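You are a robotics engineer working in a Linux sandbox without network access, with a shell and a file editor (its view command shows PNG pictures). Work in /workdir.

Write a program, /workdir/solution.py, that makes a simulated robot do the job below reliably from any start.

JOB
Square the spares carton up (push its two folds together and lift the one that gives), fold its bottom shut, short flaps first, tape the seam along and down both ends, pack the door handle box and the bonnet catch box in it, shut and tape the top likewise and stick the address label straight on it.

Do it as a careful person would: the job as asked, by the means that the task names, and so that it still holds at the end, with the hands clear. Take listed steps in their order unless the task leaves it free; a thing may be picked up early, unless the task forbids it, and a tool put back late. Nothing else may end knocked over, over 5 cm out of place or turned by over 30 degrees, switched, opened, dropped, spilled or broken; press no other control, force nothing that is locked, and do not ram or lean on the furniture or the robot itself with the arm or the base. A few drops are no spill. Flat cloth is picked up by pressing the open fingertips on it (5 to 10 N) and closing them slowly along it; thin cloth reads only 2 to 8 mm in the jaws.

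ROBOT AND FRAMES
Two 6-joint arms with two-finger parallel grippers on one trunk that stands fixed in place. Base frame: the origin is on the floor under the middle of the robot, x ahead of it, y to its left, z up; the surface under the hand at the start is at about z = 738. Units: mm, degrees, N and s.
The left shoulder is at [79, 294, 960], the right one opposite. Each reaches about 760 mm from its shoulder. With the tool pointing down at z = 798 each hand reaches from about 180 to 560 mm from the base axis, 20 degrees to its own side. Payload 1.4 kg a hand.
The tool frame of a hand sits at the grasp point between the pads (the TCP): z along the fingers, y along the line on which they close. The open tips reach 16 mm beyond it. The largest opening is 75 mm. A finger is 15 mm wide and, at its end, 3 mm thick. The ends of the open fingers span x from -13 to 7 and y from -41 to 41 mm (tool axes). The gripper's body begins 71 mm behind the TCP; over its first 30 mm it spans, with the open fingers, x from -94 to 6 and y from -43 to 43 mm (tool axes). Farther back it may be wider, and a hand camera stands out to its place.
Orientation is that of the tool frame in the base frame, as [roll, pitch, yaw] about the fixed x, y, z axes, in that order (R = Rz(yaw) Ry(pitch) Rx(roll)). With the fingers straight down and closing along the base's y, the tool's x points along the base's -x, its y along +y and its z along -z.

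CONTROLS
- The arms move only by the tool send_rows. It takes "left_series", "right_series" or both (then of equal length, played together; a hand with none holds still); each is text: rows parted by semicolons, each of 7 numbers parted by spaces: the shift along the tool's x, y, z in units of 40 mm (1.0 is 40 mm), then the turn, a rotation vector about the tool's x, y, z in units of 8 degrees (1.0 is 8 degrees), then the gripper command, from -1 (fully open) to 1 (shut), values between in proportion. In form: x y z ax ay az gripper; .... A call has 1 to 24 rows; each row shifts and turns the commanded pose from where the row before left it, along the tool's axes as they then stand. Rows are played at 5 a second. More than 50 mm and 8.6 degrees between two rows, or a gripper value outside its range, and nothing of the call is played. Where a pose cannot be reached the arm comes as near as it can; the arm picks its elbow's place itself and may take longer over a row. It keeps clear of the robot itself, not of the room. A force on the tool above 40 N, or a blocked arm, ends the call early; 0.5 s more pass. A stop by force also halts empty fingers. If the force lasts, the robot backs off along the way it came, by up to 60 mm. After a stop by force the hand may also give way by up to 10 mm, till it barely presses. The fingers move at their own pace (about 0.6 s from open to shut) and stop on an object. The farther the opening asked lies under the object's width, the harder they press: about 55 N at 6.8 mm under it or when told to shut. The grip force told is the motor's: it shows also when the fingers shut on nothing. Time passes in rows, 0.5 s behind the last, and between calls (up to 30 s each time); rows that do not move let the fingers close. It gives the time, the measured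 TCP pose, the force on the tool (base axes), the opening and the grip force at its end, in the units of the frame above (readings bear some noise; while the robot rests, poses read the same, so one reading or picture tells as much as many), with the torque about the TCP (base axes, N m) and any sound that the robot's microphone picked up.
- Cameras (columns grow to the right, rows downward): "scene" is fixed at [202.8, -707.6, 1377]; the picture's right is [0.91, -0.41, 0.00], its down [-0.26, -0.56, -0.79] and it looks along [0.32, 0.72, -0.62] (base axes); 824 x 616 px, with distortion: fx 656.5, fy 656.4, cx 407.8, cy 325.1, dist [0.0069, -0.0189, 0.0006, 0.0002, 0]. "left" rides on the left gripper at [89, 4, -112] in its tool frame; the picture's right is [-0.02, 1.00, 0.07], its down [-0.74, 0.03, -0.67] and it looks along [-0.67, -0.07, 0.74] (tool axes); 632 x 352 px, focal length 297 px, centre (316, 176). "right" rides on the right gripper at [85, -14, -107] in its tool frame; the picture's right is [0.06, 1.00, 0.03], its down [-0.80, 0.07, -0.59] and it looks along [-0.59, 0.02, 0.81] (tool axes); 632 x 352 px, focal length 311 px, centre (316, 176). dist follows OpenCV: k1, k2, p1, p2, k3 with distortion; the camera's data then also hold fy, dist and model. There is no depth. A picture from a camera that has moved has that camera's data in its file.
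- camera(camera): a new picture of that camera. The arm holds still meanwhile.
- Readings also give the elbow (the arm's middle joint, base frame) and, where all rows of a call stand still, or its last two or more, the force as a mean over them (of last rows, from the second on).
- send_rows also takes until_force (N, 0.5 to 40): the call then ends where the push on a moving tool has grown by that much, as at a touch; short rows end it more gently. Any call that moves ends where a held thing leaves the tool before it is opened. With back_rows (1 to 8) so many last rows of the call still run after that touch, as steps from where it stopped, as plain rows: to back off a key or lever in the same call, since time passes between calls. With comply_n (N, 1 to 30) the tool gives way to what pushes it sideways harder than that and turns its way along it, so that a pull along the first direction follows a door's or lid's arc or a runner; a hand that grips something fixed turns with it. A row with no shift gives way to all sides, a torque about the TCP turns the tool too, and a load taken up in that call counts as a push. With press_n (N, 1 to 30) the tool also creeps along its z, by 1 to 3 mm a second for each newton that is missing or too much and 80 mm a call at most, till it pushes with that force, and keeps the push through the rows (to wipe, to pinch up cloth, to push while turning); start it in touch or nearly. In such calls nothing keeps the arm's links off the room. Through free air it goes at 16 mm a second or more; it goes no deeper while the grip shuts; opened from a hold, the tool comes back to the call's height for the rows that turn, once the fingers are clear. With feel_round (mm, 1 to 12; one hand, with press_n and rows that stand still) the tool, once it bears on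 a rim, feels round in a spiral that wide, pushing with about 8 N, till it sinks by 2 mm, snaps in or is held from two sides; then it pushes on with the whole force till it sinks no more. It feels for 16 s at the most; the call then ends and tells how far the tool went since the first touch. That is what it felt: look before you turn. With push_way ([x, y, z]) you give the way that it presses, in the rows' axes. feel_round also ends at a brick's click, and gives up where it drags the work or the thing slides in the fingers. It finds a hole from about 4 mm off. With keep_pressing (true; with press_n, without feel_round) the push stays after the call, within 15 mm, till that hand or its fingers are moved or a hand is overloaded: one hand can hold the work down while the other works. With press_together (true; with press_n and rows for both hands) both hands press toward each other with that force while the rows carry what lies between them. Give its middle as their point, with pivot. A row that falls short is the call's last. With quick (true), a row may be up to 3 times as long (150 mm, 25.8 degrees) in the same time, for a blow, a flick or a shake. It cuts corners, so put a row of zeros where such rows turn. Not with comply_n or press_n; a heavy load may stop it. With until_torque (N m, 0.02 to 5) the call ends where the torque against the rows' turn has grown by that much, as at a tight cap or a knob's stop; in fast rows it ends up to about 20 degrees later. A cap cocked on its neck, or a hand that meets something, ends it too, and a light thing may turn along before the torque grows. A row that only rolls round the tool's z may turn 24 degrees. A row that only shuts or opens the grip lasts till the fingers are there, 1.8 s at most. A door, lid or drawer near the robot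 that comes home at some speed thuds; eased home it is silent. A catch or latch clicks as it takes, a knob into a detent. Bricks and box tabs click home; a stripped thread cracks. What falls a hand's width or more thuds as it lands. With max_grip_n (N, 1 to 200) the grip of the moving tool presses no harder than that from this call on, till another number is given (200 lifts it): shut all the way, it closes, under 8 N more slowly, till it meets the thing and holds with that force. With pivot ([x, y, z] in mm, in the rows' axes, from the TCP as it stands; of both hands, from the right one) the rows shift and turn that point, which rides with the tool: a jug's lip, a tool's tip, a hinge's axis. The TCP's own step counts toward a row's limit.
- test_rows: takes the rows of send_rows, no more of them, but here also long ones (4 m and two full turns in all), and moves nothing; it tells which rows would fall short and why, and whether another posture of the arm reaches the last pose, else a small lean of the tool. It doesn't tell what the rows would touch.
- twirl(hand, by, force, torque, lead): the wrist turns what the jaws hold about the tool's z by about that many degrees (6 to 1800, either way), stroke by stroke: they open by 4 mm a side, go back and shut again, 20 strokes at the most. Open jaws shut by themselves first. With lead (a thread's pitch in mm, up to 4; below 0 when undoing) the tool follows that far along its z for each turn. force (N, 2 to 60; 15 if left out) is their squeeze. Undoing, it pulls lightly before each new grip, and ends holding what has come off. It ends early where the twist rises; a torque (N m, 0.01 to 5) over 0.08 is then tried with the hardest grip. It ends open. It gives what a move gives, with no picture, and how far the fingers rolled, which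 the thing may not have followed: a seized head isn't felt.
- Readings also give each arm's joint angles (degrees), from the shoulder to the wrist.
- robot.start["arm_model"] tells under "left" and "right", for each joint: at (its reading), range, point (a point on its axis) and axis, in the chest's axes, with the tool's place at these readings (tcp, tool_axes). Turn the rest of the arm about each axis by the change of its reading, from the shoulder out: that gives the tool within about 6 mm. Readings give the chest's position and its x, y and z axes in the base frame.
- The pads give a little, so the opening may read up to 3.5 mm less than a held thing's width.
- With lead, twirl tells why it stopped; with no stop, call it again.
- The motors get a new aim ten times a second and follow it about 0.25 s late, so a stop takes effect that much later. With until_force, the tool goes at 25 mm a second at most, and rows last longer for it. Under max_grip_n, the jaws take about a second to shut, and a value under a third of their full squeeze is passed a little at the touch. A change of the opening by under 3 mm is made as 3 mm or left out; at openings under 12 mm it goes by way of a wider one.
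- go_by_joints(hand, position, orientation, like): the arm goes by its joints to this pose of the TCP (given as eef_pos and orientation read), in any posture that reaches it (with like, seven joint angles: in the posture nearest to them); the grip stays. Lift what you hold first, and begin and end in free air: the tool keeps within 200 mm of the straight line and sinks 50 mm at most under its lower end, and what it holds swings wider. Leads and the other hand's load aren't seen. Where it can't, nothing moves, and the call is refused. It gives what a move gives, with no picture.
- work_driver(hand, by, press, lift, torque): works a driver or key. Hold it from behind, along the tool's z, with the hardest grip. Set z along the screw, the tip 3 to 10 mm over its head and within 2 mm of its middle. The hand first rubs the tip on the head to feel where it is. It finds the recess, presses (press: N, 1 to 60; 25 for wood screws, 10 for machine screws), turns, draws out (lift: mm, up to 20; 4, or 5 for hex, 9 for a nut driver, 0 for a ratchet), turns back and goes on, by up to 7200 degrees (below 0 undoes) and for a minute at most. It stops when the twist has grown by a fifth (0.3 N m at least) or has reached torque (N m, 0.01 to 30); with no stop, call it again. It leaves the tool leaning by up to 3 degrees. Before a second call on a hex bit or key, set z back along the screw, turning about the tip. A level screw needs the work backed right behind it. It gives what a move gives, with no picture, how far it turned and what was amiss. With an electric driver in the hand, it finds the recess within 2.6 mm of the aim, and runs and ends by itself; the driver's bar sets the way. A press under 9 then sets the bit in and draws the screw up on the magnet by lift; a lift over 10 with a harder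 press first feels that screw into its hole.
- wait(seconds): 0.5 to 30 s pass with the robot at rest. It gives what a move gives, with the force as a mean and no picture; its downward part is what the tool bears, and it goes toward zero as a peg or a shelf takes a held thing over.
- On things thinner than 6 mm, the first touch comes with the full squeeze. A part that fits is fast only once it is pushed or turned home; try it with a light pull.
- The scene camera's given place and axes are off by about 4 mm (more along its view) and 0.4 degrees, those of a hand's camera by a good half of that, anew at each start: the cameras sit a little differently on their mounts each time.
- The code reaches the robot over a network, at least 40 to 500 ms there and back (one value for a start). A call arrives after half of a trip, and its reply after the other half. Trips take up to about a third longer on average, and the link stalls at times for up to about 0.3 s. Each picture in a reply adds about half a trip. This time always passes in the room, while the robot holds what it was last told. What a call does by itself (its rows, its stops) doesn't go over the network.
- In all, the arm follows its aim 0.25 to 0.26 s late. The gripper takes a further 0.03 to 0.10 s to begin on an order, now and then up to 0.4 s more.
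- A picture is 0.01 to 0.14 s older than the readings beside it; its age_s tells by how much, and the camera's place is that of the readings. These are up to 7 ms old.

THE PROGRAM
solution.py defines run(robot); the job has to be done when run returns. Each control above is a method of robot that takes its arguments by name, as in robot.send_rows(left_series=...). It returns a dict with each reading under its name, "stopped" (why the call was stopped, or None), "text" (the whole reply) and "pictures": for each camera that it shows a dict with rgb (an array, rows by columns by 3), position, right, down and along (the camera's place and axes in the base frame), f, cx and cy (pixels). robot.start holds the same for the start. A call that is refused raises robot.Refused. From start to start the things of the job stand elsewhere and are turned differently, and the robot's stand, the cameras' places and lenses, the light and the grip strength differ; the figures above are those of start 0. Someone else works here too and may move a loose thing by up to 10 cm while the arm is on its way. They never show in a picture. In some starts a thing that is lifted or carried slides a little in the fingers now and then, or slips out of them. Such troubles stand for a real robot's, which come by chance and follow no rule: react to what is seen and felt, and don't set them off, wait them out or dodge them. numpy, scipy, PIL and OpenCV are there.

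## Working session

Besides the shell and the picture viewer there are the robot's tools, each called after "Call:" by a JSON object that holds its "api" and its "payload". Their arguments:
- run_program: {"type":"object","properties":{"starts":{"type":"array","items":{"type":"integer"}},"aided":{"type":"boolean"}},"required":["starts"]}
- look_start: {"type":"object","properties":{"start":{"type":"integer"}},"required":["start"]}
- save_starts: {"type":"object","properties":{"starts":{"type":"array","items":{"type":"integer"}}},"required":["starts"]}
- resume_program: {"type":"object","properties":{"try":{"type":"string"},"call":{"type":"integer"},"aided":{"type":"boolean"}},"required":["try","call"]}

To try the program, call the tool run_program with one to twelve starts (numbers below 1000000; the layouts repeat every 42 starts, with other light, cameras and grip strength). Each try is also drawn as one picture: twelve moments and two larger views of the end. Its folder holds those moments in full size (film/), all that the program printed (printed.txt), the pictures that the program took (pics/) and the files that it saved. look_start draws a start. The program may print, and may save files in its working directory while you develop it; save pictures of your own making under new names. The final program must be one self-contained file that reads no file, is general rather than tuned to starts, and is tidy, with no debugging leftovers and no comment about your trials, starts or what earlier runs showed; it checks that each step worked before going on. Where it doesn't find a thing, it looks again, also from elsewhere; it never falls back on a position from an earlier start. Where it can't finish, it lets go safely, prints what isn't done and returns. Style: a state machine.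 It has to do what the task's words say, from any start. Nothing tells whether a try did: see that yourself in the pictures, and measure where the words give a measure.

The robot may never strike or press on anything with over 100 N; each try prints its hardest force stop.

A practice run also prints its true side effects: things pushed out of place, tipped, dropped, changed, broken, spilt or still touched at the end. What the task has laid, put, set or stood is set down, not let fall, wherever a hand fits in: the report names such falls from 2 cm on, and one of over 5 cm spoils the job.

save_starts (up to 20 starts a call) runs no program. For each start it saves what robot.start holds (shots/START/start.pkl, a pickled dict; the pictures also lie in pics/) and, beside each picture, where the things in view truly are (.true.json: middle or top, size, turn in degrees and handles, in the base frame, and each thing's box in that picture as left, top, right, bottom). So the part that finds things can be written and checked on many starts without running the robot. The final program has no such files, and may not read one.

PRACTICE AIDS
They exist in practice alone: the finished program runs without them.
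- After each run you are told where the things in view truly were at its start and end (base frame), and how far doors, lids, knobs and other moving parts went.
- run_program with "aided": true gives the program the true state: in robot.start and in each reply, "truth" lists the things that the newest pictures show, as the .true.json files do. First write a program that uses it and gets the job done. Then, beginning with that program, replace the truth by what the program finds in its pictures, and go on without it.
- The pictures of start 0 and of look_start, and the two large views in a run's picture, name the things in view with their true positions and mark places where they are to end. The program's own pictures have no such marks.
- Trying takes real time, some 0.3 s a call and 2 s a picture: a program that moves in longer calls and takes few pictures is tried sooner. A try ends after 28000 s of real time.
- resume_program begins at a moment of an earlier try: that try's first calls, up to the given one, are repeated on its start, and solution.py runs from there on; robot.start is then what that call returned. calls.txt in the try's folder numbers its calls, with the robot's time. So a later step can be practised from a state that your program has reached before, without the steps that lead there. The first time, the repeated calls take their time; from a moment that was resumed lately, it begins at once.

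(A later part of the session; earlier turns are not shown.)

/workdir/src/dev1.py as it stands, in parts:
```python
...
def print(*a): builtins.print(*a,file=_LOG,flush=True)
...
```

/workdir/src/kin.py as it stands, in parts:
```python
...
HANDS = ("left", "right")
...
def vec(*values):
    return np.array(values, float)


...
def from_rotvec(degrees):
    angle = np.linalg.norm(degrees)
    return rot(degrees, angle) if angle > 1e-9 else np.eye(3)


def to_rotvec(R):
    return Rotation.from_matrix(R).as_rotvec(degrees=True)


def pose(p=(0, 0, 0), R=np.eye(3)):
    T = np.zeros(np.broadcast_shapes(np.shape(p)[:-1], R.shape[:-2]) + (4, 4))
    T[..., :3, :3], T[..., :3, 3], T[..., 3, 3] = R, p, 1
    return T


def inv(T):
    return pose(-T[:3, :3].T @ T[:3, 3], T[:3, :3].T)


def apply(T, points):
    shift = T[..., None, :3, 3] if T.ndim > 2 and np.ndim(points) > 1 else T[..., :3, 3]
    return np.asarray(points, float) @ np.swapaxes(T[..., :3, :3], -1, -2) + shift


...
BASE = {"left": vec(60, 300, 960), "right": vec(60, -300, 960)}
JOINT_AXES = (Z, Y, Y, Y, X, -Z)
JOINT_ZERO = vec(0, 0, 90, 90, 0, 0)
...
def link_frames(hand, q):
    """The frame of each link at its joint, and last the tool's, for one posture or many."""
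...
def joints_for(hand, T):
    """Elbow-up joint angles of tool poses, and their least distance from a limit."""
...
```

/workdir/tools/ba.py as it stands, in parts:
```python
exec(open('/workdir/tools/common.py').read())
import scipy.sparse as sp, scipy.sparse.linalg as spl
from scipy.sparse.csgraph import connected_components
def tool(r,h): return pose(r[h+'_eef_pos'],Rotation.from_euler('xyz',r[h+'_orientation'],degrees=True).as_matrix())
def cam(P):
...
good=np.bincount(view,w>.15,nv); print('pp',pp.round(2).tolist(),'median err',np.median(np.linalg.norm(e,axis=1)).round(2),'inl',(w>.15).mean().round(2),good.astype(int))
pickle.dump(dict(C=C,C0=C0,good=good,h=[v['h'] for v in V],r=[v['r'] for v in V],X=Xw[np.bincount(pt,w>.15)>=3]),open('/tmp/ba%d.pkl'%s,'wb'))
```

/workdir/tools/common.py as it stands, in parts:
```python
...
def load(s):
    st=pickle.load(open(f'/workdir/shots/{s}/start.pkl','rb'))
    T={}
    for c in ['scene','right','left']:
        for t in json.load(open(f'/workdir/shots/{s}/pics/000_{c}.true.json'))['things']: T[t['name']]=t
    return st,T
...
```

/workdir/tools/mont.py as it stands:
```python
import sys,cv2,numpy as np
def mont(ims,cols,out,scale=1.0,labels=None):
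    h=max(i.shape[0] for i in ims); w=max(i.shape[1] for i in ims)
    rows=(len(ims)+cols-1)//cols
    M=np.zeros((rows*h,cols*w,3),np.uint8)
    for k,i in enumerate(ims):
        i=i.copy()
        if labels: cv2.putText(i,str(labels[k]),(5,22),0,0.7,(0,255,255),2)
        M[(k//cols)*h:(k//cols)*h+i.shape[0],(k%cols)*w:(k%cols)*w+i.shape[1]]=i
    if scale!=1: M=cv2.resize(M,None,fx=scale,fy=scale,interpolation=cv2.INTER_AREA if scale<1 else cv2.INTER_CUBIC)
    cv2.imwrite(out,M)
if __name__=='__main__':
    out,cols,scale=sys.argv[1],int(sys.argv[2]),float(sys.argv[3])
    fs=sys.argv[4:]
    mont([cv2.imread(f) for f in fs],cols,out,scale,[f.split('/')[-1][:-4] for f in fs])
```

```bash
cd /workdir && cat > /tmp/r.py <<'P'
exec(open('tools/common.py').read())
def tool(r,h): return pose(r[h+'_eef_pos'],Rotation.from_euler('xyz',r[h+'_orientation'],degrees=True).as_matrix())
def d6(p): return pose(p[:3],from_rotvec(p[3:6]))
MASS=[(1,vec(0,0,130),1.4),(2,vec(120,0,50),1.0),(3,vec(40,0,-50),.45),(4,vec(0,0,-35),.4),(5,vec(0,0,-85),.6)]
def grav(h,q):
    F=link_frames(h,q); t=np.zeros(6)
    for i,c,m in MASS:
        p=apply(F[i],c)
        for j in range(i+1): t[j]+=np.cross(F[j][:3,:3]@JOINT_AXES[j],p-F[j][:3,3])@(-Z)*m*9.81/1000
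    return t
for s in (13,55,97):
    D=pickle.load(open('/tmp/ba%d.pkl'%s,'rb')); I=[i for i in range(68) if D['good'][i]>=55]
    T={i:tool(D['r'][i],D['h'][i]) for i in I}; Q={i:joints_for(D['h'][i],T[i])[0] for i in I}; Gq={i:grav(D['h'][i],Q[i]) for i in I}
    for model in (['off'],['off','base'],['off','sag'],['off','sag','play'],['off','sag','play','gain'],['off','sag','play','base']):
        def res(p):
            W=pose((400,0,900))@d6(p[:6])@pose((-400,0,-900)); out=[]; P=p[7:].reshape(2,-1,6)
            for i in I:
                h=D['h'][i]; a=dict(zip(['mount']+model,P[HANDS.index(h)])); z=np.zeros(6)
                q=Q[i]+a['off']+a.get('sag',z)*Gq[i]+a.get('play',z)*np.tanh(Gq[i]/.05)+a.get('gain',z)*(Q[i]-JOINT_ZERO)/100
                K=pose(BASE[h])@d6(a.get('base',z))@pose(-BASE[h])@link_frames(h,q)[-1]@inv(T[i])@D['C0'][i]@d6(a['mount']); C=W@D['C'][i]; C[:3,3]+=(C[:3,3]-(400,0,900))*p[6]/100
                out.append(np.r_[C[:3,3]-K[:3,3],to_rotvec(C[:3,:3]@K[:3,:3].T)*4])
            return np.r_[np.ravel(out),p*.05,(P[:,0]*[.5,.5,.3,5,5,5]).ravel()]
        o=least_squares(res,np.zeros(7+12*(1+len(model))),loss='soft_l1',f_scale=2,max_nfev=8); e=o.fun[:6*len(I)].reshape(-1,6)
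        print(s,model,'rms',np.round(1.48*np.median(abs(e),0)/[1,1,1,4,4,4],2).tolist())
        if model in (['off'],['off','sag','play']):
            for P in o.x[7:].reshape(2,-1,6): print('    ',*[np.round(x,2).tolist() for x in P])
P
time python3 /tmp/r.py
```

```text
13 ['off'] rms [0.76, 0.59, 0.4, 0.14, 0.15, 0.17]
     [2.81, -0.29, -1.21, -0.21, 0.14, -0.12] [0.58, 0.41, 0.29, 2.3, 1.12, -4.28]
     [1.63, 1.33, -4.05, -0.07, -0.15, -0.14] [1.5, 0.41, 0.11, -0.18, -1.95, -2.84]
13 ['off', 'base'] rms [0.53, 0.52, 0.47, 0.11, 0.16, 0.18]
13 ['off', 'sag'] rms [0.59, 0.45, 0.42, 0.09, 0.09, 0.17]
13 ['off', 'sag', 'play'] rms [1.06, 0.66, 0.46, 0.08, 0.09, 0.17]
     [3.12, -0.66, -1.17, -0.08, -0.01, -0.06] [0.66, 0.2, -0.18, 2.07, 1.07, -4.57] [0.0, 0.02, 0.09, 0.44, 0.61, 0.0] [-0.0, 0.2, -0.18, 0.15, 0.03, -0.0]
     [2.12, 1.04, -4.32, 0.07, -0.02, -0.27] [1.34, 0.09, 0.72, -0.23, -1.9, -2.98] [-0.0, 0.04, -0.25, 0.66, 0.04, -0.0] [-0.0, 0.09, 0.72, -0.06, 0.11, 0.0]
13 ['off', 'sag', 'play', 'gain'] rms [0.74, 0.64, 0.55, 0.08, 0.11, 0.14]
13 ['off', 'sag', 'play', 'base'] rms [0.46, 0.45, 0.43, 0.06, 0.07, 0.15]
55 ['off'] rms [0.82, 0.94, 0.94, 0.14, 0.19, 0.19]
     [-1.06, -0.2, 4.76, -0.24, 0.19, 0.18] [0.53, 0.31, -0.14, 2.6, 1.11, -4.38]
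     [1.93, 1.13, -0.02, -0.13, -0.12, -0.15] [1.3, 0.35, -0.04, 0.0, -1.87, -2.59]
55 ['off', 'base'] rms [0.67, 0.76, 0.67, 0.18, 0.28, 0.18]
55 ['off', 'sag'] rms [0.71, 0.79, 0.83, 0.13, 0.18, 0.15]
55 ['off', 'sag', 'play'] rms [0.63, 0.81, 0.68, 0.11, 0.12, 0.16]
     [-1.14, -0.47, 4.19, -0.1, 0.08, 0.09] [0.48, 0.03, 0.21, 2.07, 1.11, -4.56] [-0.0, 0.03, -0.07, 0.7, 0.53, -0.0] [-0.0, 0.03, 0.21, 0.24, 0.04, 0.0]
     [1.79, 0.99, -0.74, -0.08, -0.08, -0.1] [1.35, 0.06, 0.3, -0.46, -1.81, -2.59] [-0.0, 0.04, -0.07, 0.37, 0.07, -0.0] [-0.0, 0.06, 0.3, 0.12, 0.01, 0.0]
55 ['off', 'sag', 'play', 'gain'] rms [0.5, 0.65, 0.83, 0.08, 0.13, 0.13]
55 ['off', 'sag', 'play', 'base'] rms [0.84, 0.92, 0.67, 0.15, 0.38, 0.17]
97 ['off'] rms [0.72, 0.7, 0.56, 0.17, 0.16, 0.17]
     [2.64, -1.88, -2.18, 0.14, 0.11, -0.01] [0.6, 0.23, 0.4, 2.22, 1.03, -4.56]
     [3.25, 0.63, 0.03, -0.05, 0.19, 0.04] [1.51, 0.45, -0.07, 0.04, -1.97, -2.89]
97 ['off', 'base'] rms [0.65, 0.8, 0.68, 0.17, 0.14, 0.18]
97 ['off', 'sag'] rms [0.64, 0.57, 0.56, 0.1, 0.1, 0.15]
97 ['off', 'sag', 'play'] rms [0.67, 0.86, 0.69, 0.1, 0.11, 0.17]
     [1.15, -2.74, 0.77, 0.22, 0.4, -0.58] [0.21, 0.26, -0.62, 2.71, 1.08, -3.96] [0.0, -0.0, 0.12, 0.38, 0.14, -0.0] [0.0, 0.26, -0.62, 0.08, 0.07, -0.0]
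     [1.62, 1.13, -0.85, -0.02, 0.56, -0.42] [1.03, -0.08, 0.53, -0.28, -2.07, -2.4] [0.0, 0.03, -0.14, 0.45, -0.06, 0.0] [-0.0, -0.08, 0.53, 0.15, 0.1, 0.0]
97 ['off', 'sag', 'play', 'gain'] rms [0.64, 0.95, 0.62, 0.08, 0.09, 0.11]
97 ['off', 'sag', 'play', 'base'] rms [0.77, 0.81, 0.73, 0.09, 0.09, 0.16]
real	1m19.616s
user	1m32.484s
sys	0m0.036s
```

```bash
cd /workdir && ls . src exp tools
```

```text
.:
b.sh
exp
o.sh
p.sh
pics
runs
shots
solution.py
src
start0
tools
v
z.sh

exp:
e1.py
e10.py
e11.py
e12.py
e13.py
e14.py
e15.py
e16.py
e17.py
e18.py
e19.py
e2.py
e20.py
e21.py
e22.py
e23.py
e24.py
e25.py
e3.py
e4.py
e5.py
e6.py
e7.py
e8.py
e9.py
f0.py
f1.py
f2.py
f3.py

src:
dev0.py
dev1.py
kin.py
kin0.py

tools:
ba.py
common.py
dry.py
handfit.py
mont.py
ovgun.py
```

```bash
cd /workdir && cat src/kin.py src/dev1.py b.sh o.sh p.sh z.sh
```

```text
import math

import cv2
import numpy as np
from scipy.optimize import least_squares
from scipy.spatial.transform import Rotation

HANDS = ("left", "right")
X, Y, Z = np.eye(3)


# ---------------------------------------------------------------- geometry

def vec(*values):
    return np.array(values, float)


def unit(v):
    return np.asarray(v, float) / np.linalg.norm(v)


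def rot(axis, degrees):
    """Rotation matrix about an axis."""
    x, y, z = unit(axis)
    k = np.array([[0, -z, y], [z, 0, -x], [-y, x, 0]])
    a = np.radians(degrees)[..., None, None]
    return np.eye(3) + np.sin(a) * k + (1 - np.cos(a)) * (k @ k)


def from_rotvec(degrees):
    angle = np.linalg.norm(degrees)
    return rot(degrees, angle) if angle > 1e-9 else np.eye(3)


def to_rotvec(R):
    return Rotation.from_matrix(R).as_rotvec(degrees=True)


def pose(p=(0, 0, 0), R=np.eye(3)):
    T = np.zeros(np.broadcast_shapes(np.shape(p)[:-1], R.shape[:-2]) + (4, 4))
    T[..., :3, :3], T[..., :3, 3], T[..., 3, 3] = R, p, 1
    return T


def inv(T):
    return pose(-T[:3, :3].T @ T[:3, 3], T[:3, :3].T)


def apply(T, points):
    shift = T[..., None, :3, 3] if T.ndim > 2 and np.ndim(points) > 1 else T[..., :3, 3]
    return np.asarray(points, float) @ np.swapaxes(T[..., :3, :3], -1, -2) + shift


def axes(z, x):
    """The orientation with this z axis whose x axis is nearest to x."""
    z = unit(z)
    x = unit(np.asarray(x, float) - z * np.dot(x, z))
    return np.column_stack([x, np.cross(z, x), z])


def shifted(T, shift):
    return pose(T[:3, 3] + shift, T[:3, :3])


def blend(A, B, t):
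    turn = to_rotvec(A[:3, :3].T @ B[:3, :3])
    return pose(A[:3, 3] + t * (B[:3, 3] - A[:3, 3]), A[:3, :3] @ from_rotvec(t * turn))


def apart(A, B):
    """Distance (mm) and angle (degrees) between two poses."""
    return (np.linalg.norm(A[:3, 3] - B[:3, 3]),
            np.linalg.norm(to_rotvec(A[:3, :3].T @ B[:3, :3])))


def wrap(degrees, period=360):
    return (degrees + period / 2) % period - period / 2


def heading(v):
    return math.degrees(math.atan2(v[1], v[0]))


# ---------------------------------------------------------------- arm kinematics
# Joints, alike for both arms: base yaw, shoulder, elbow, wrist pitch, wrist yaw, roll.

BASE = {"left": vec(60, 300, 960), "right": vec(60, -300, 960)}
JOINT_AXES = (Z, Y, Y, Y, X, -Z)
JOINT_ZERO = vec(0, 0, 90, 90, 0, 0)
LINKS = (vec(20, 0, 0), vec(0, 0, 264), vec(245, 0, 60), vec(0, 0, -74), vec(0, 0, 0),
         vec(-44, 0, -166.3))
TOOL_DOWN = np.diag([-1.0, 1.0, -1.0])
JOINT_LOW = vec(-145, -88, 2, -88, -88, -118)
JOINT_HIGH = vec(145, 118, 175, 88, 88, 118)


def link_frames(hand, q):
    """The frame of each link at its joint, and last the tool's, for one posture or many."""
    q = np.asarray(q, float) - JOINT_ZERO
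    p, R, frames = BASE[hand], np.eye(3), []
    for i, (axis, link) in enumerate(zip(JOINT_AXES, LINKS)):
        R = R @ rot(axis, q[..., i])
        frames.append(pose(p, R))
        p = p + R @ link
    return frames + [pose(p, R @ TOOL_DOWN)]


def joints_for(hand, T):
    """Elbow-up joint angles of tool poses, and their least distance from a limit."""
    R = T[..., :3, :3] @ TOOL_DOWN
    x, y, z = np.moveaxis(T[..., :3, 3] - R @ LINKS[5] - BASE[hand], -1, 0)
    base = np.arctan2(y, x)
    R = rot(Z, -np.degrees(base)) @ R
    side = np.arcsin(np.clip(-R[..., 1, 2], -1, 1))
    pitch = np.arctan2(R[..., 0, 2], R[..., 2, 2])
    roll = -np.arctan2(R[..., 1, 0], R[..., 1, 1])
    out, up = np.hypot(x, y) - 20 + 74 * np.sin(pitch), z + 74 * np.cos(pitch)
    fore, span = math.hypot(245, 60), np.hypot(out, up)
    bend = np.arccos(np.clip((span ** 2 - 264 ** 2 - fore ** 2) / (2 * 264 * fore), -1, 1))
    shoulder = np.arctan2(out, up) - np.arctan2(fore * np.sin(bend), 264 + fore * np.cos(bend))
    elbow = bend + math.atan2(60, 245)
    q = wrap(np.degrees(np.stack([base, shoulder, elbow, pitch + np.pi - shoulder - elbow,
                                  side, roll], -1)))
    margin = np.minimum(q - JOINT_LOW, JOINT_HIGH - q).min(-1)
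    return q, np.minimum(margin, 264 + fore - 3 - span)


STIFFNESS = vec(80, 80, 80, 10, 10, 10)     # N m per radian


def jacobian(hand, q, point):
    """Motion of a point of the tool (m per radian) and its turn, for each joint."""
    frames = link_frames(hand, q)
    turn = np.array([F[:3, :3] @ a for F, a in zip(frames, JOINT_AXES)])
    arm = np.array([point - F[:3, 3] for F in frames[:6]]) / 1000
    return np.hstack([np.cross(turn, arm), turn])


# ---------------------------------------------------------------- clearance
# An arm is a set of balls (x, y, z, radius) on its links; the room is a set of blocks.

LINK_BALLS = {
    1: [(0, 0, 100, 40), (0, 0, 180, 40)],
    2: [(0, 0, 0, 50), (60, 0, 55, 40), (120, 0, 60, 32), (180, 0, 60, 32)],
    3: [(0, 0, 0, 44), (50, 0, -30, 30), (72, 0, -74, 40)],
    6: [(-44, 0, -166, 42), (-44, 0, -130, 38), (-68, 20, -90, 27), (-68, -20, -90, 27),
        (-20, 20, -90, 27), (-20, -20, -90, 27), (20, 0, -115, 14), (55, 0, -115, 14),
        (92, 0, -118, 24)]}
FINGER_BALLS = np.array([(-82, 2, -54, 13), (-52, 2, -48, 14), (-8, 2, -48, 15), (-28, 2, -30, 13),
                         (-6, 2, -12, 11), (-3, 1, 10, 5)])


def arm_balls(hand, q, opening, held=()):
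    """The balls of an arm; the fingertips come last, after those of what it holds."""
    frames = link_frames(hand, q)
    fingers = np.repeat(FINGER_BALLS + vec(0, opening / 2, 0, 0), 2, 0)
    fingers[::2, 1] *= -1
    groups = list(LINK_BALLS.items()) + [(6, np.vstack([np.reshape(held, (-1, 4)), fingers]))]
    centres = np.concatenate([apply(frames[i], np.array(b)[:, :3]) for i, b in groups], -2)
    return centres, np.concatenate([np.array(b)[:, 3] for _, b in groups])


def block(frame, low, high):
    """A block that spans from low to high in a frame."""
    low, high = vec(*low), vec(*high)
    return frame @ pose((low + high) / 2), np.abs(high - low) / 2


def gaps_to_blocks(balls, blocks):
    centres, radii = balls
    gap = np.full(centres.shape[:-1], 999.0)
    for frame, half in blocks:
        beyond = np.abs((centres - frame[:3, 3]) @ frame[:3, :3]) - half
        gap = np.minimum(gap, np.linalg.norm(np.maximum(beyond, 0), axis=-1)
                         + np.minimum(beyond.max(-1), 0))
    return gap - radii


def gap_between(a, b):
    distance = np.linalg.norm(a[0][..., :, None, :] - b[0][..., None, :, :], axis=-1)
    return (distance - a[1][:, None] - b[1]).min((-1, -2))

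import pickle, builtins
np.set_printoptions(precision=1, suppress=True, linewidth=170)
_LOG=open('out.txt','w')
def print(*a): builtins.print(*a,file=_LOG,flush=True)
TIP=vec(-3,0,16)
def tip(p,R): return pose(p-R@TIP,R)
NOF=np.zeros(3)
class Rig:
    def __init__(s, robot, sync=False):
        s.robot = robot; s.r = robot.start
        s.cmd = {h: s.at(h) for h in HANDS}
        s.aim = dict(s.cmd); s.force={h:NOF for h in HANDS}; s.point={h:TIP for h in HANDS}; s.load={h:None for h in HANDS}
        s.grip = {h: (s.r[h+'_width'] if s.r[h+'_grasp_force']<5 else 0) for h in HANDS}
        s.calls=[]; s.extra=set()
    def restore(s, st):
        for k in ('cmd','aim','force','point'): setattr(s,k,{h:np.array(v) for h,v in st[k].items()})
        s.grip=st['grip']; s.load=st['load']
    def dump(s):
        d={k:{h:np.round(v,6).tolist() for h,v in getattr(s,k).items()} for k in ('cmd','aim','force','point')}
        d['grip']=dict(s.grip); d['load']=dict(s.load); return d
    def at(s, h):
        return pose(s.r[h+'_eef_pos'], Rotation.from_euler('xyz', s.r[h+'_orientation'], degrees=True).as_matrix())
    def command(s,h,T,F):
        q,m=joints_for(h,T); assert m>-0.5,(h,T[:3,3],q,m)
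        tq=jacobian(h,q,apply(T,s.point[h]))[:,:3]@F
        if s.load[h]: tq=tq+jacobian(h,q,apply(T,s.load[h][1]))[:,2]*s.load[h][0]
        q=np.clip(q+np.degrees(tq/STIFFNESS),JOINT_LOW+0.3,JOINT_HIGH-0.3); q[2]=max(q[2],22)
        return q
    def path(s, step=25, turn=6, **kw):
        ways={h:[(s.aim[h],s.force[h])]+[w if isinstance(w,tuple) else (w,NOF) for w in kw.pop(h)] for h in HANDS if h in kw}
        N=max(len(w) for w in ways.values())
        rows={h:[] for h in ways}; last=dict(s.cmd)
        for i in range(N-1):
            seg={h:(w[min(i,len(w)-1)],w[min(i+1,len(w)-1)]) for h,w in ways.items()}
            n=max(1,max(int(np.ceil(max(apart(a[0],b[0])[0]/step,apart(a[0],b[0])[1]/turn,np.linalg.norm(a[1]-b[1])/2))) for a,b in seg.values()))
            while True:
                out={h:[] for h in ways}
                for h,(a,b) in seg.items():
                    P=pose(s.point[h])
                    for k in range(1,n+1):
                        T=blend(a[0]@P,b[0]@P,k/n)@inv(P); F=a[1]+(b[1]-a[1])*k/n
                        out[h].append((link_frames(h,s.command(h,T,F))[-1],T,F))
                if all(apart(a,b[0])[0]<48 and apart(a,b[0])[1]<8.4 for h in ways for a,b in zip([last[h]]+[o[0] for o in out[h]],out[h])): break
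                n+=1+n//3; assert n<300
            for h in ways: rows[h]+=out[h]; last[h]=out[h][-1][0]
        return s.play(rows,**kw)
    def go(s,**kw):
        return s.path(**{k:([v] if k in HANDS else v) for k,v in kw.items()})
    def swing(s,**goals):
        n=1
        Q={h:(joints_for(h,s.aim[h])[0],joints_for(h,T)[0]) for h,T in goals.items()}
        for h,T in goals.items(): assert joints_for(h,T)[1]>0,(h,joints_for(h,T))
        while True:
            P={h:[link_frames(h,a+(b-a)*k/n)[-1] for k in range(n+1)] for h,(a,b) in Q.items()}
            if all(apart(a,b)[0]<30 and apart(a,b)[1]<7 for p in P.values() for a,b in zip(p,p[1:])): break
            n+=1
        return s.path(step=40,turn=8,**{h:p[1:] for h,p in P.items()})
    def play(s, rows, **kw):
        n = max(len(p) for p in rows.values())
        for i in range(0, n, 24):
            args = {}
            for h, p in rows.items():
                text = []
                for T,A,F in p[i:i+24]:
                    D = inv(s.cmd[h]) @ T
                    v = list(D[:3,3]/40) + list(to_rotvec(D[:3,:3])/8) + [float(np.clip(1-2*s.grip[h]/75,-1,1))]
                    text.append(' '.join('%.5f' % x for x in v))
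                    s.cmd[h],s.aim[h],s.force[h] = T,A,F
                args[h+'_series'] = ';'.join(text)
            s.r = s.robot.send_rows(**args, **kw)
            stop=s.r['stopped']
            for l in s.r['text'].split('\n'):
                if not l.startswith(('left_','right_','chest','clock','left j','right j','stopped','stops so','hardest')): print('  !',l)
            if stop:
                print('STOP', stop[:120])
                for h in rows: s.cmd[h]=s.aim[h]=s.at(h); s.force[h]=NOF
            s.calls.append((s.dump(), {k:v for k,v in s.r.items() if k!='pictures'}))
            if stop: return False
        return True
    def jaws(s,**w):
        s.grip.update(w); return s.go(**{h:(s.aim[h],s.force[h]) for h in w})
    def show(s, tag, hands=HANDS):
        print(tag,'t',s.r['clock'],*[x for h in hands for x in (h[0], apply(s.at(h),s.point[h]).round().astype(int), 'e', (apply(s.at(h),s.point[h])-apply(s.aim[h],s.point[h])).round().astype(int), 'F', np.round(s.r[h+'_force']).astype(int))])
    def pic(s, *cams):
        for cam in cams: r = s.robot.camera(camera=cam)
        return r
    def truth(s, cam=None):
        r = s.pic(cam) if cam else s.r
        s.T = {t['name'].replace('spares carton ','').replace('spares ',''): t for t in r['truth']}
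        return s.T
    def state(s, tag, cam=None):
        T = s.truth(cam)
        c = T.get('carton', {})
        print(tag, 't',s.r['clock'], 'C', c.get('centre'), c.get('yaw'), c.get('tilt'), ' '.join('%s=%.0f' % (''.join(w[0] for w in n.split()), t['now']) for n, t in sorted(T.items()) if abs(t.get('now',0))>1.5 and (n not in ('back wall','right wall') or 'left wall' not in T)))
    def end(s):
        s.r=s.robot.wait(seconds=0.5)
        s.calls.append((s.dump(), {k:v for k,v in s.r.items() if k!='pictures'}))
        pickle.dump(s.calls, open('calls.pkl','wb'))
def cframe(g):
    """Centre of the tube, axes u (length), w (to top), n; and wall angle."""
    T=g.T
    if type(g.robot).__name__=='Mock' and hasattr(g,'assume'): return g.assume,90
    wall=[n for n in ('left wall','right wall','back wall') if n in T][0]
    w=-unit(T[wall]['axis']); th=T[wall]['now'] if wall!='back wall' else 180-T[wall]['now']
    u=sum(sg*unit(T[n]['axis']) for n,sg in (('back bottom flap',1),('back top flap',-1),('front bottom flap',-1),('front top flap',1)) if n in T)
    R=axes(np.cross(u,w),u); d=R@vec(np.cos(np.radians(th)),0,np.sin(np.radians(th)))*75; a=R[:,0]*105
    c=np.mean([vec(*T[n]['pivot'])-o for n,o in (('left wall',-a+d),('right wall',a-d),('back wall',a+d)) if n in T],0)
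    return pose(c,R),th
def cs(a): return np.cos(np.radians(a))
def sn(a): return np.sin(np.radians(a))
def run(robot):
    g=Rig(robot)
    if RESTORE: g.restore(RESTORE)
    try: main(g)
    finally: g.end()
ORIENT=Rotation.random(12000,random_state=1).as_matrix()
def room(g):
    return [block(np.eye(4),(-500,-1500,0),(1500,1500,738)),block(np.eye(4),(-200,-420,800),(125,420,900)),
            block(pose((675,-136,738),rot(Z,-93)),(-210,-40,0),(210,97,265)),block(pose((675,-136,738),rot(Z,-93)),(-210,-97,0),(210,97,80))]
def tube(F,lo=-127,hi=127): return block(F,(-108.4,lo,-78.4),(108.4,hi,78.4))
def search(h,ways,w=0,ok=None,other=None,skip=4,held=(),extra=None,O=None):
    """ways: [(tip position, world rotation applied to the orientation, blocks)]"""
    O=ORIENT if O is None else O
    if ok is not None: O=O[ok(O)]
    def score(O):
        M=[];C=[]
        for p,Rw,B in ways:
            q,m=joints_for(h,tip(p,Rw@O)); b=arm_balls(h,q,w,held)
            c=gaps_to_blocks(b,B)[:,:-skip]; c[:,-(8-skip):]*=1.6; c=c.min(-1)
            if other is not None: c=np.minimum(c,gap_between(b,other)-15)
            M.append(m); C.append(c)
        m,c=np.min(M,0),np.min(C,0)
        return np.minimum(m,c)+0.1*np.minimum(m,30)+0.1*np.minimum(c,30)+(extra(O) if extra else 0),m,c
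    for sp in (8,3,0):
        s,m,c=score(O); i=s.argmax(); best=O[i]; res=(m[i],c[i])
        O=Rotation.from_rotvec(np.random.RandomState(0).randn(200,3)*sp*(np.arange(200)>0)[:,None],degrees=True).as_matrix()@best
        if ok is not None: O=O[ok(O)]
    print('search',h,'margin %.0f clear %.0f'%res,'z',best[:,2],'x',best[:,0])
    return best
def balls(g,h): return arm_balls(h,joints_for(h,g.aim[h])[0],g.grip[h])
def travel(g,h,T,B,held=(),need=8):
    o=balls(g,HANDS[h=='left']); a=joints_for(h,g.aim[h])[0]; b,m=joints_for(h,T); assert m>0,(h,b,m)
    t=np.linspace(0,1,16)[:,None]
    def clear(q):
        x=arm_balls(h,q,g.grip[h],held); return np.minimum(gaps_to_blocks(x,B).min(-1),gap_between(x,o)-15)
    need=min(need,clear(a)-1,clear(b)-1)
    if clear(a+(b-a)*np.linspace(0,1,40)[:,None]).min()<need:
        rs=np.random.RandomState(0); V=np.clip(a+(b-a)*rs.rand(400,1)+rs.randn(400,6)*rs.uniform(5,40,(400,1)),JOINT_LOW+vec(5,5,35,5,5,5),JOINT_HIGH-5)
        V=V[np.abs(joints_for(h,link_frames(h,V)[-1])[0]-V).max(-1)<1]
        V=V[np.argsort(np.linalg.norm(V-a,axis=1)+np.linalg.norm(V-b,axis=1))]
        for v in V:
            if clear(np.vstack([a+(v-a)*t,v+(b-v)*t])).min()>=need: break
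        else: raise RuntimeError('no way')
        g.swing(**{h:link_frames(h,v)[-1]})
    g.swing(**{h:T})
# sh b.sh EXP START   |   sh b.sh EXP RUNNUM CLOCK  (resume)
python3 - "$@" <<'P'
import sys,pickle,glob,os
a=sys.argv; st=None; arg=a[2]
if len(a)>3:
    d=glob.glob('runs/%03d_*'%int(a[2]))[0]
    C=pickle.load(open(d+'/calls.pkl','rb'))
    st,r=min(C,key=lambda c:abs(c[1]['clock']-float(a[3])))
    L=[l.split() for l in open(d+'/calls.txt') if 'camera' not in l]
    n=min(L,key=lambda l:abs(float(l[1])-r['clock']))
    print('resume',d[5:],'call',n,r['clock'])
    r['pictures']={}; pickle.dump(r,open('/tmp/s.pkl','wb')); arg='/tmp/s.pkl'
src=open('src/kin.py').read()+open('src/dev1.py').read()+'RESTORE=%r\n'%(st,)+''.join(open('exp/%s.py'%e).read() for e in a[1].split(','))
open('solution.py','w').write(src)
os.system('python3 tools/dry.py '+arg+'; date')
P
d=$(ls -d runs/* | tail -1); grep -v "changed by as much" $d/out.txt | sed 's/ w 0.0//g; s/\.0\b//g' | tr -s ' ' | cut -c1-${1:-200}
d=$(ls -d runs/* | tail -1); python3 - $d "$@" <<'P'
exec(open('tools/common.py').read())
fs=sorted(glob.glob(sys.argv[1]+'/pics/*.png'))
fs=[f for f in fs if not os.path.basename(f).startswith('000')]
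sel=eval('fs['+(sys.argv[2] if len(sys.argv)>2 else ':')+']')
ims=[cv2.imread(f) for f in sel]
ims=[cv2.resize(i,(471,352),interpolation=cv2.INTER_AREA) if i.shape[0]>400 else i for i in ims]
mont(ims,int(sys.argv[3]) if len(sys.argv)>3 else 3,'v/a.png',float(sys.argv[4]) if len(sys.argv)>4 else 1,[os.path.basename(f)[:-4] for f in sel])
P
# sh z.sh x y z half [slice] [cols] [scale]: crops of the last run's pictures round a point
d=$(ls -d runs/* | tail -1); python3 - $d "$@" <<'P'
exec(open('tools/common.py').read())
a=sys.argv; fs=[f for f in sorted(glob.glob(a[1]+'/pics/*.png')) if not os.path.basename(f).startswith('000')]
fs=eval('fs['+(a[6] if len(a)>6 else ':')+']'); p=vec(*map(float,a[2:5])); ims=[]
for f in fs:
    P=loadpic(f); c=np.nan_to_num(proj(P,p)); r=float(a[5])*P['f']/np.linalg.norm(p-P['position']); k=200/r
    ims.append(cv2.warpAffine(P['rgb'][:,:,::-1].copy(),np.array([[k,0,200-k*c[0]],[0,k,180-k*c[1]]]),(400,360),flags=cv2.INTER_CUBIC))
mont(ims,int(a[7]) if len(a)>7 else 4,'v/a.png',float(a[8]) if len(a)>8 else 1,[os.path.basename(f)[:-4] for f in fs])
P
```

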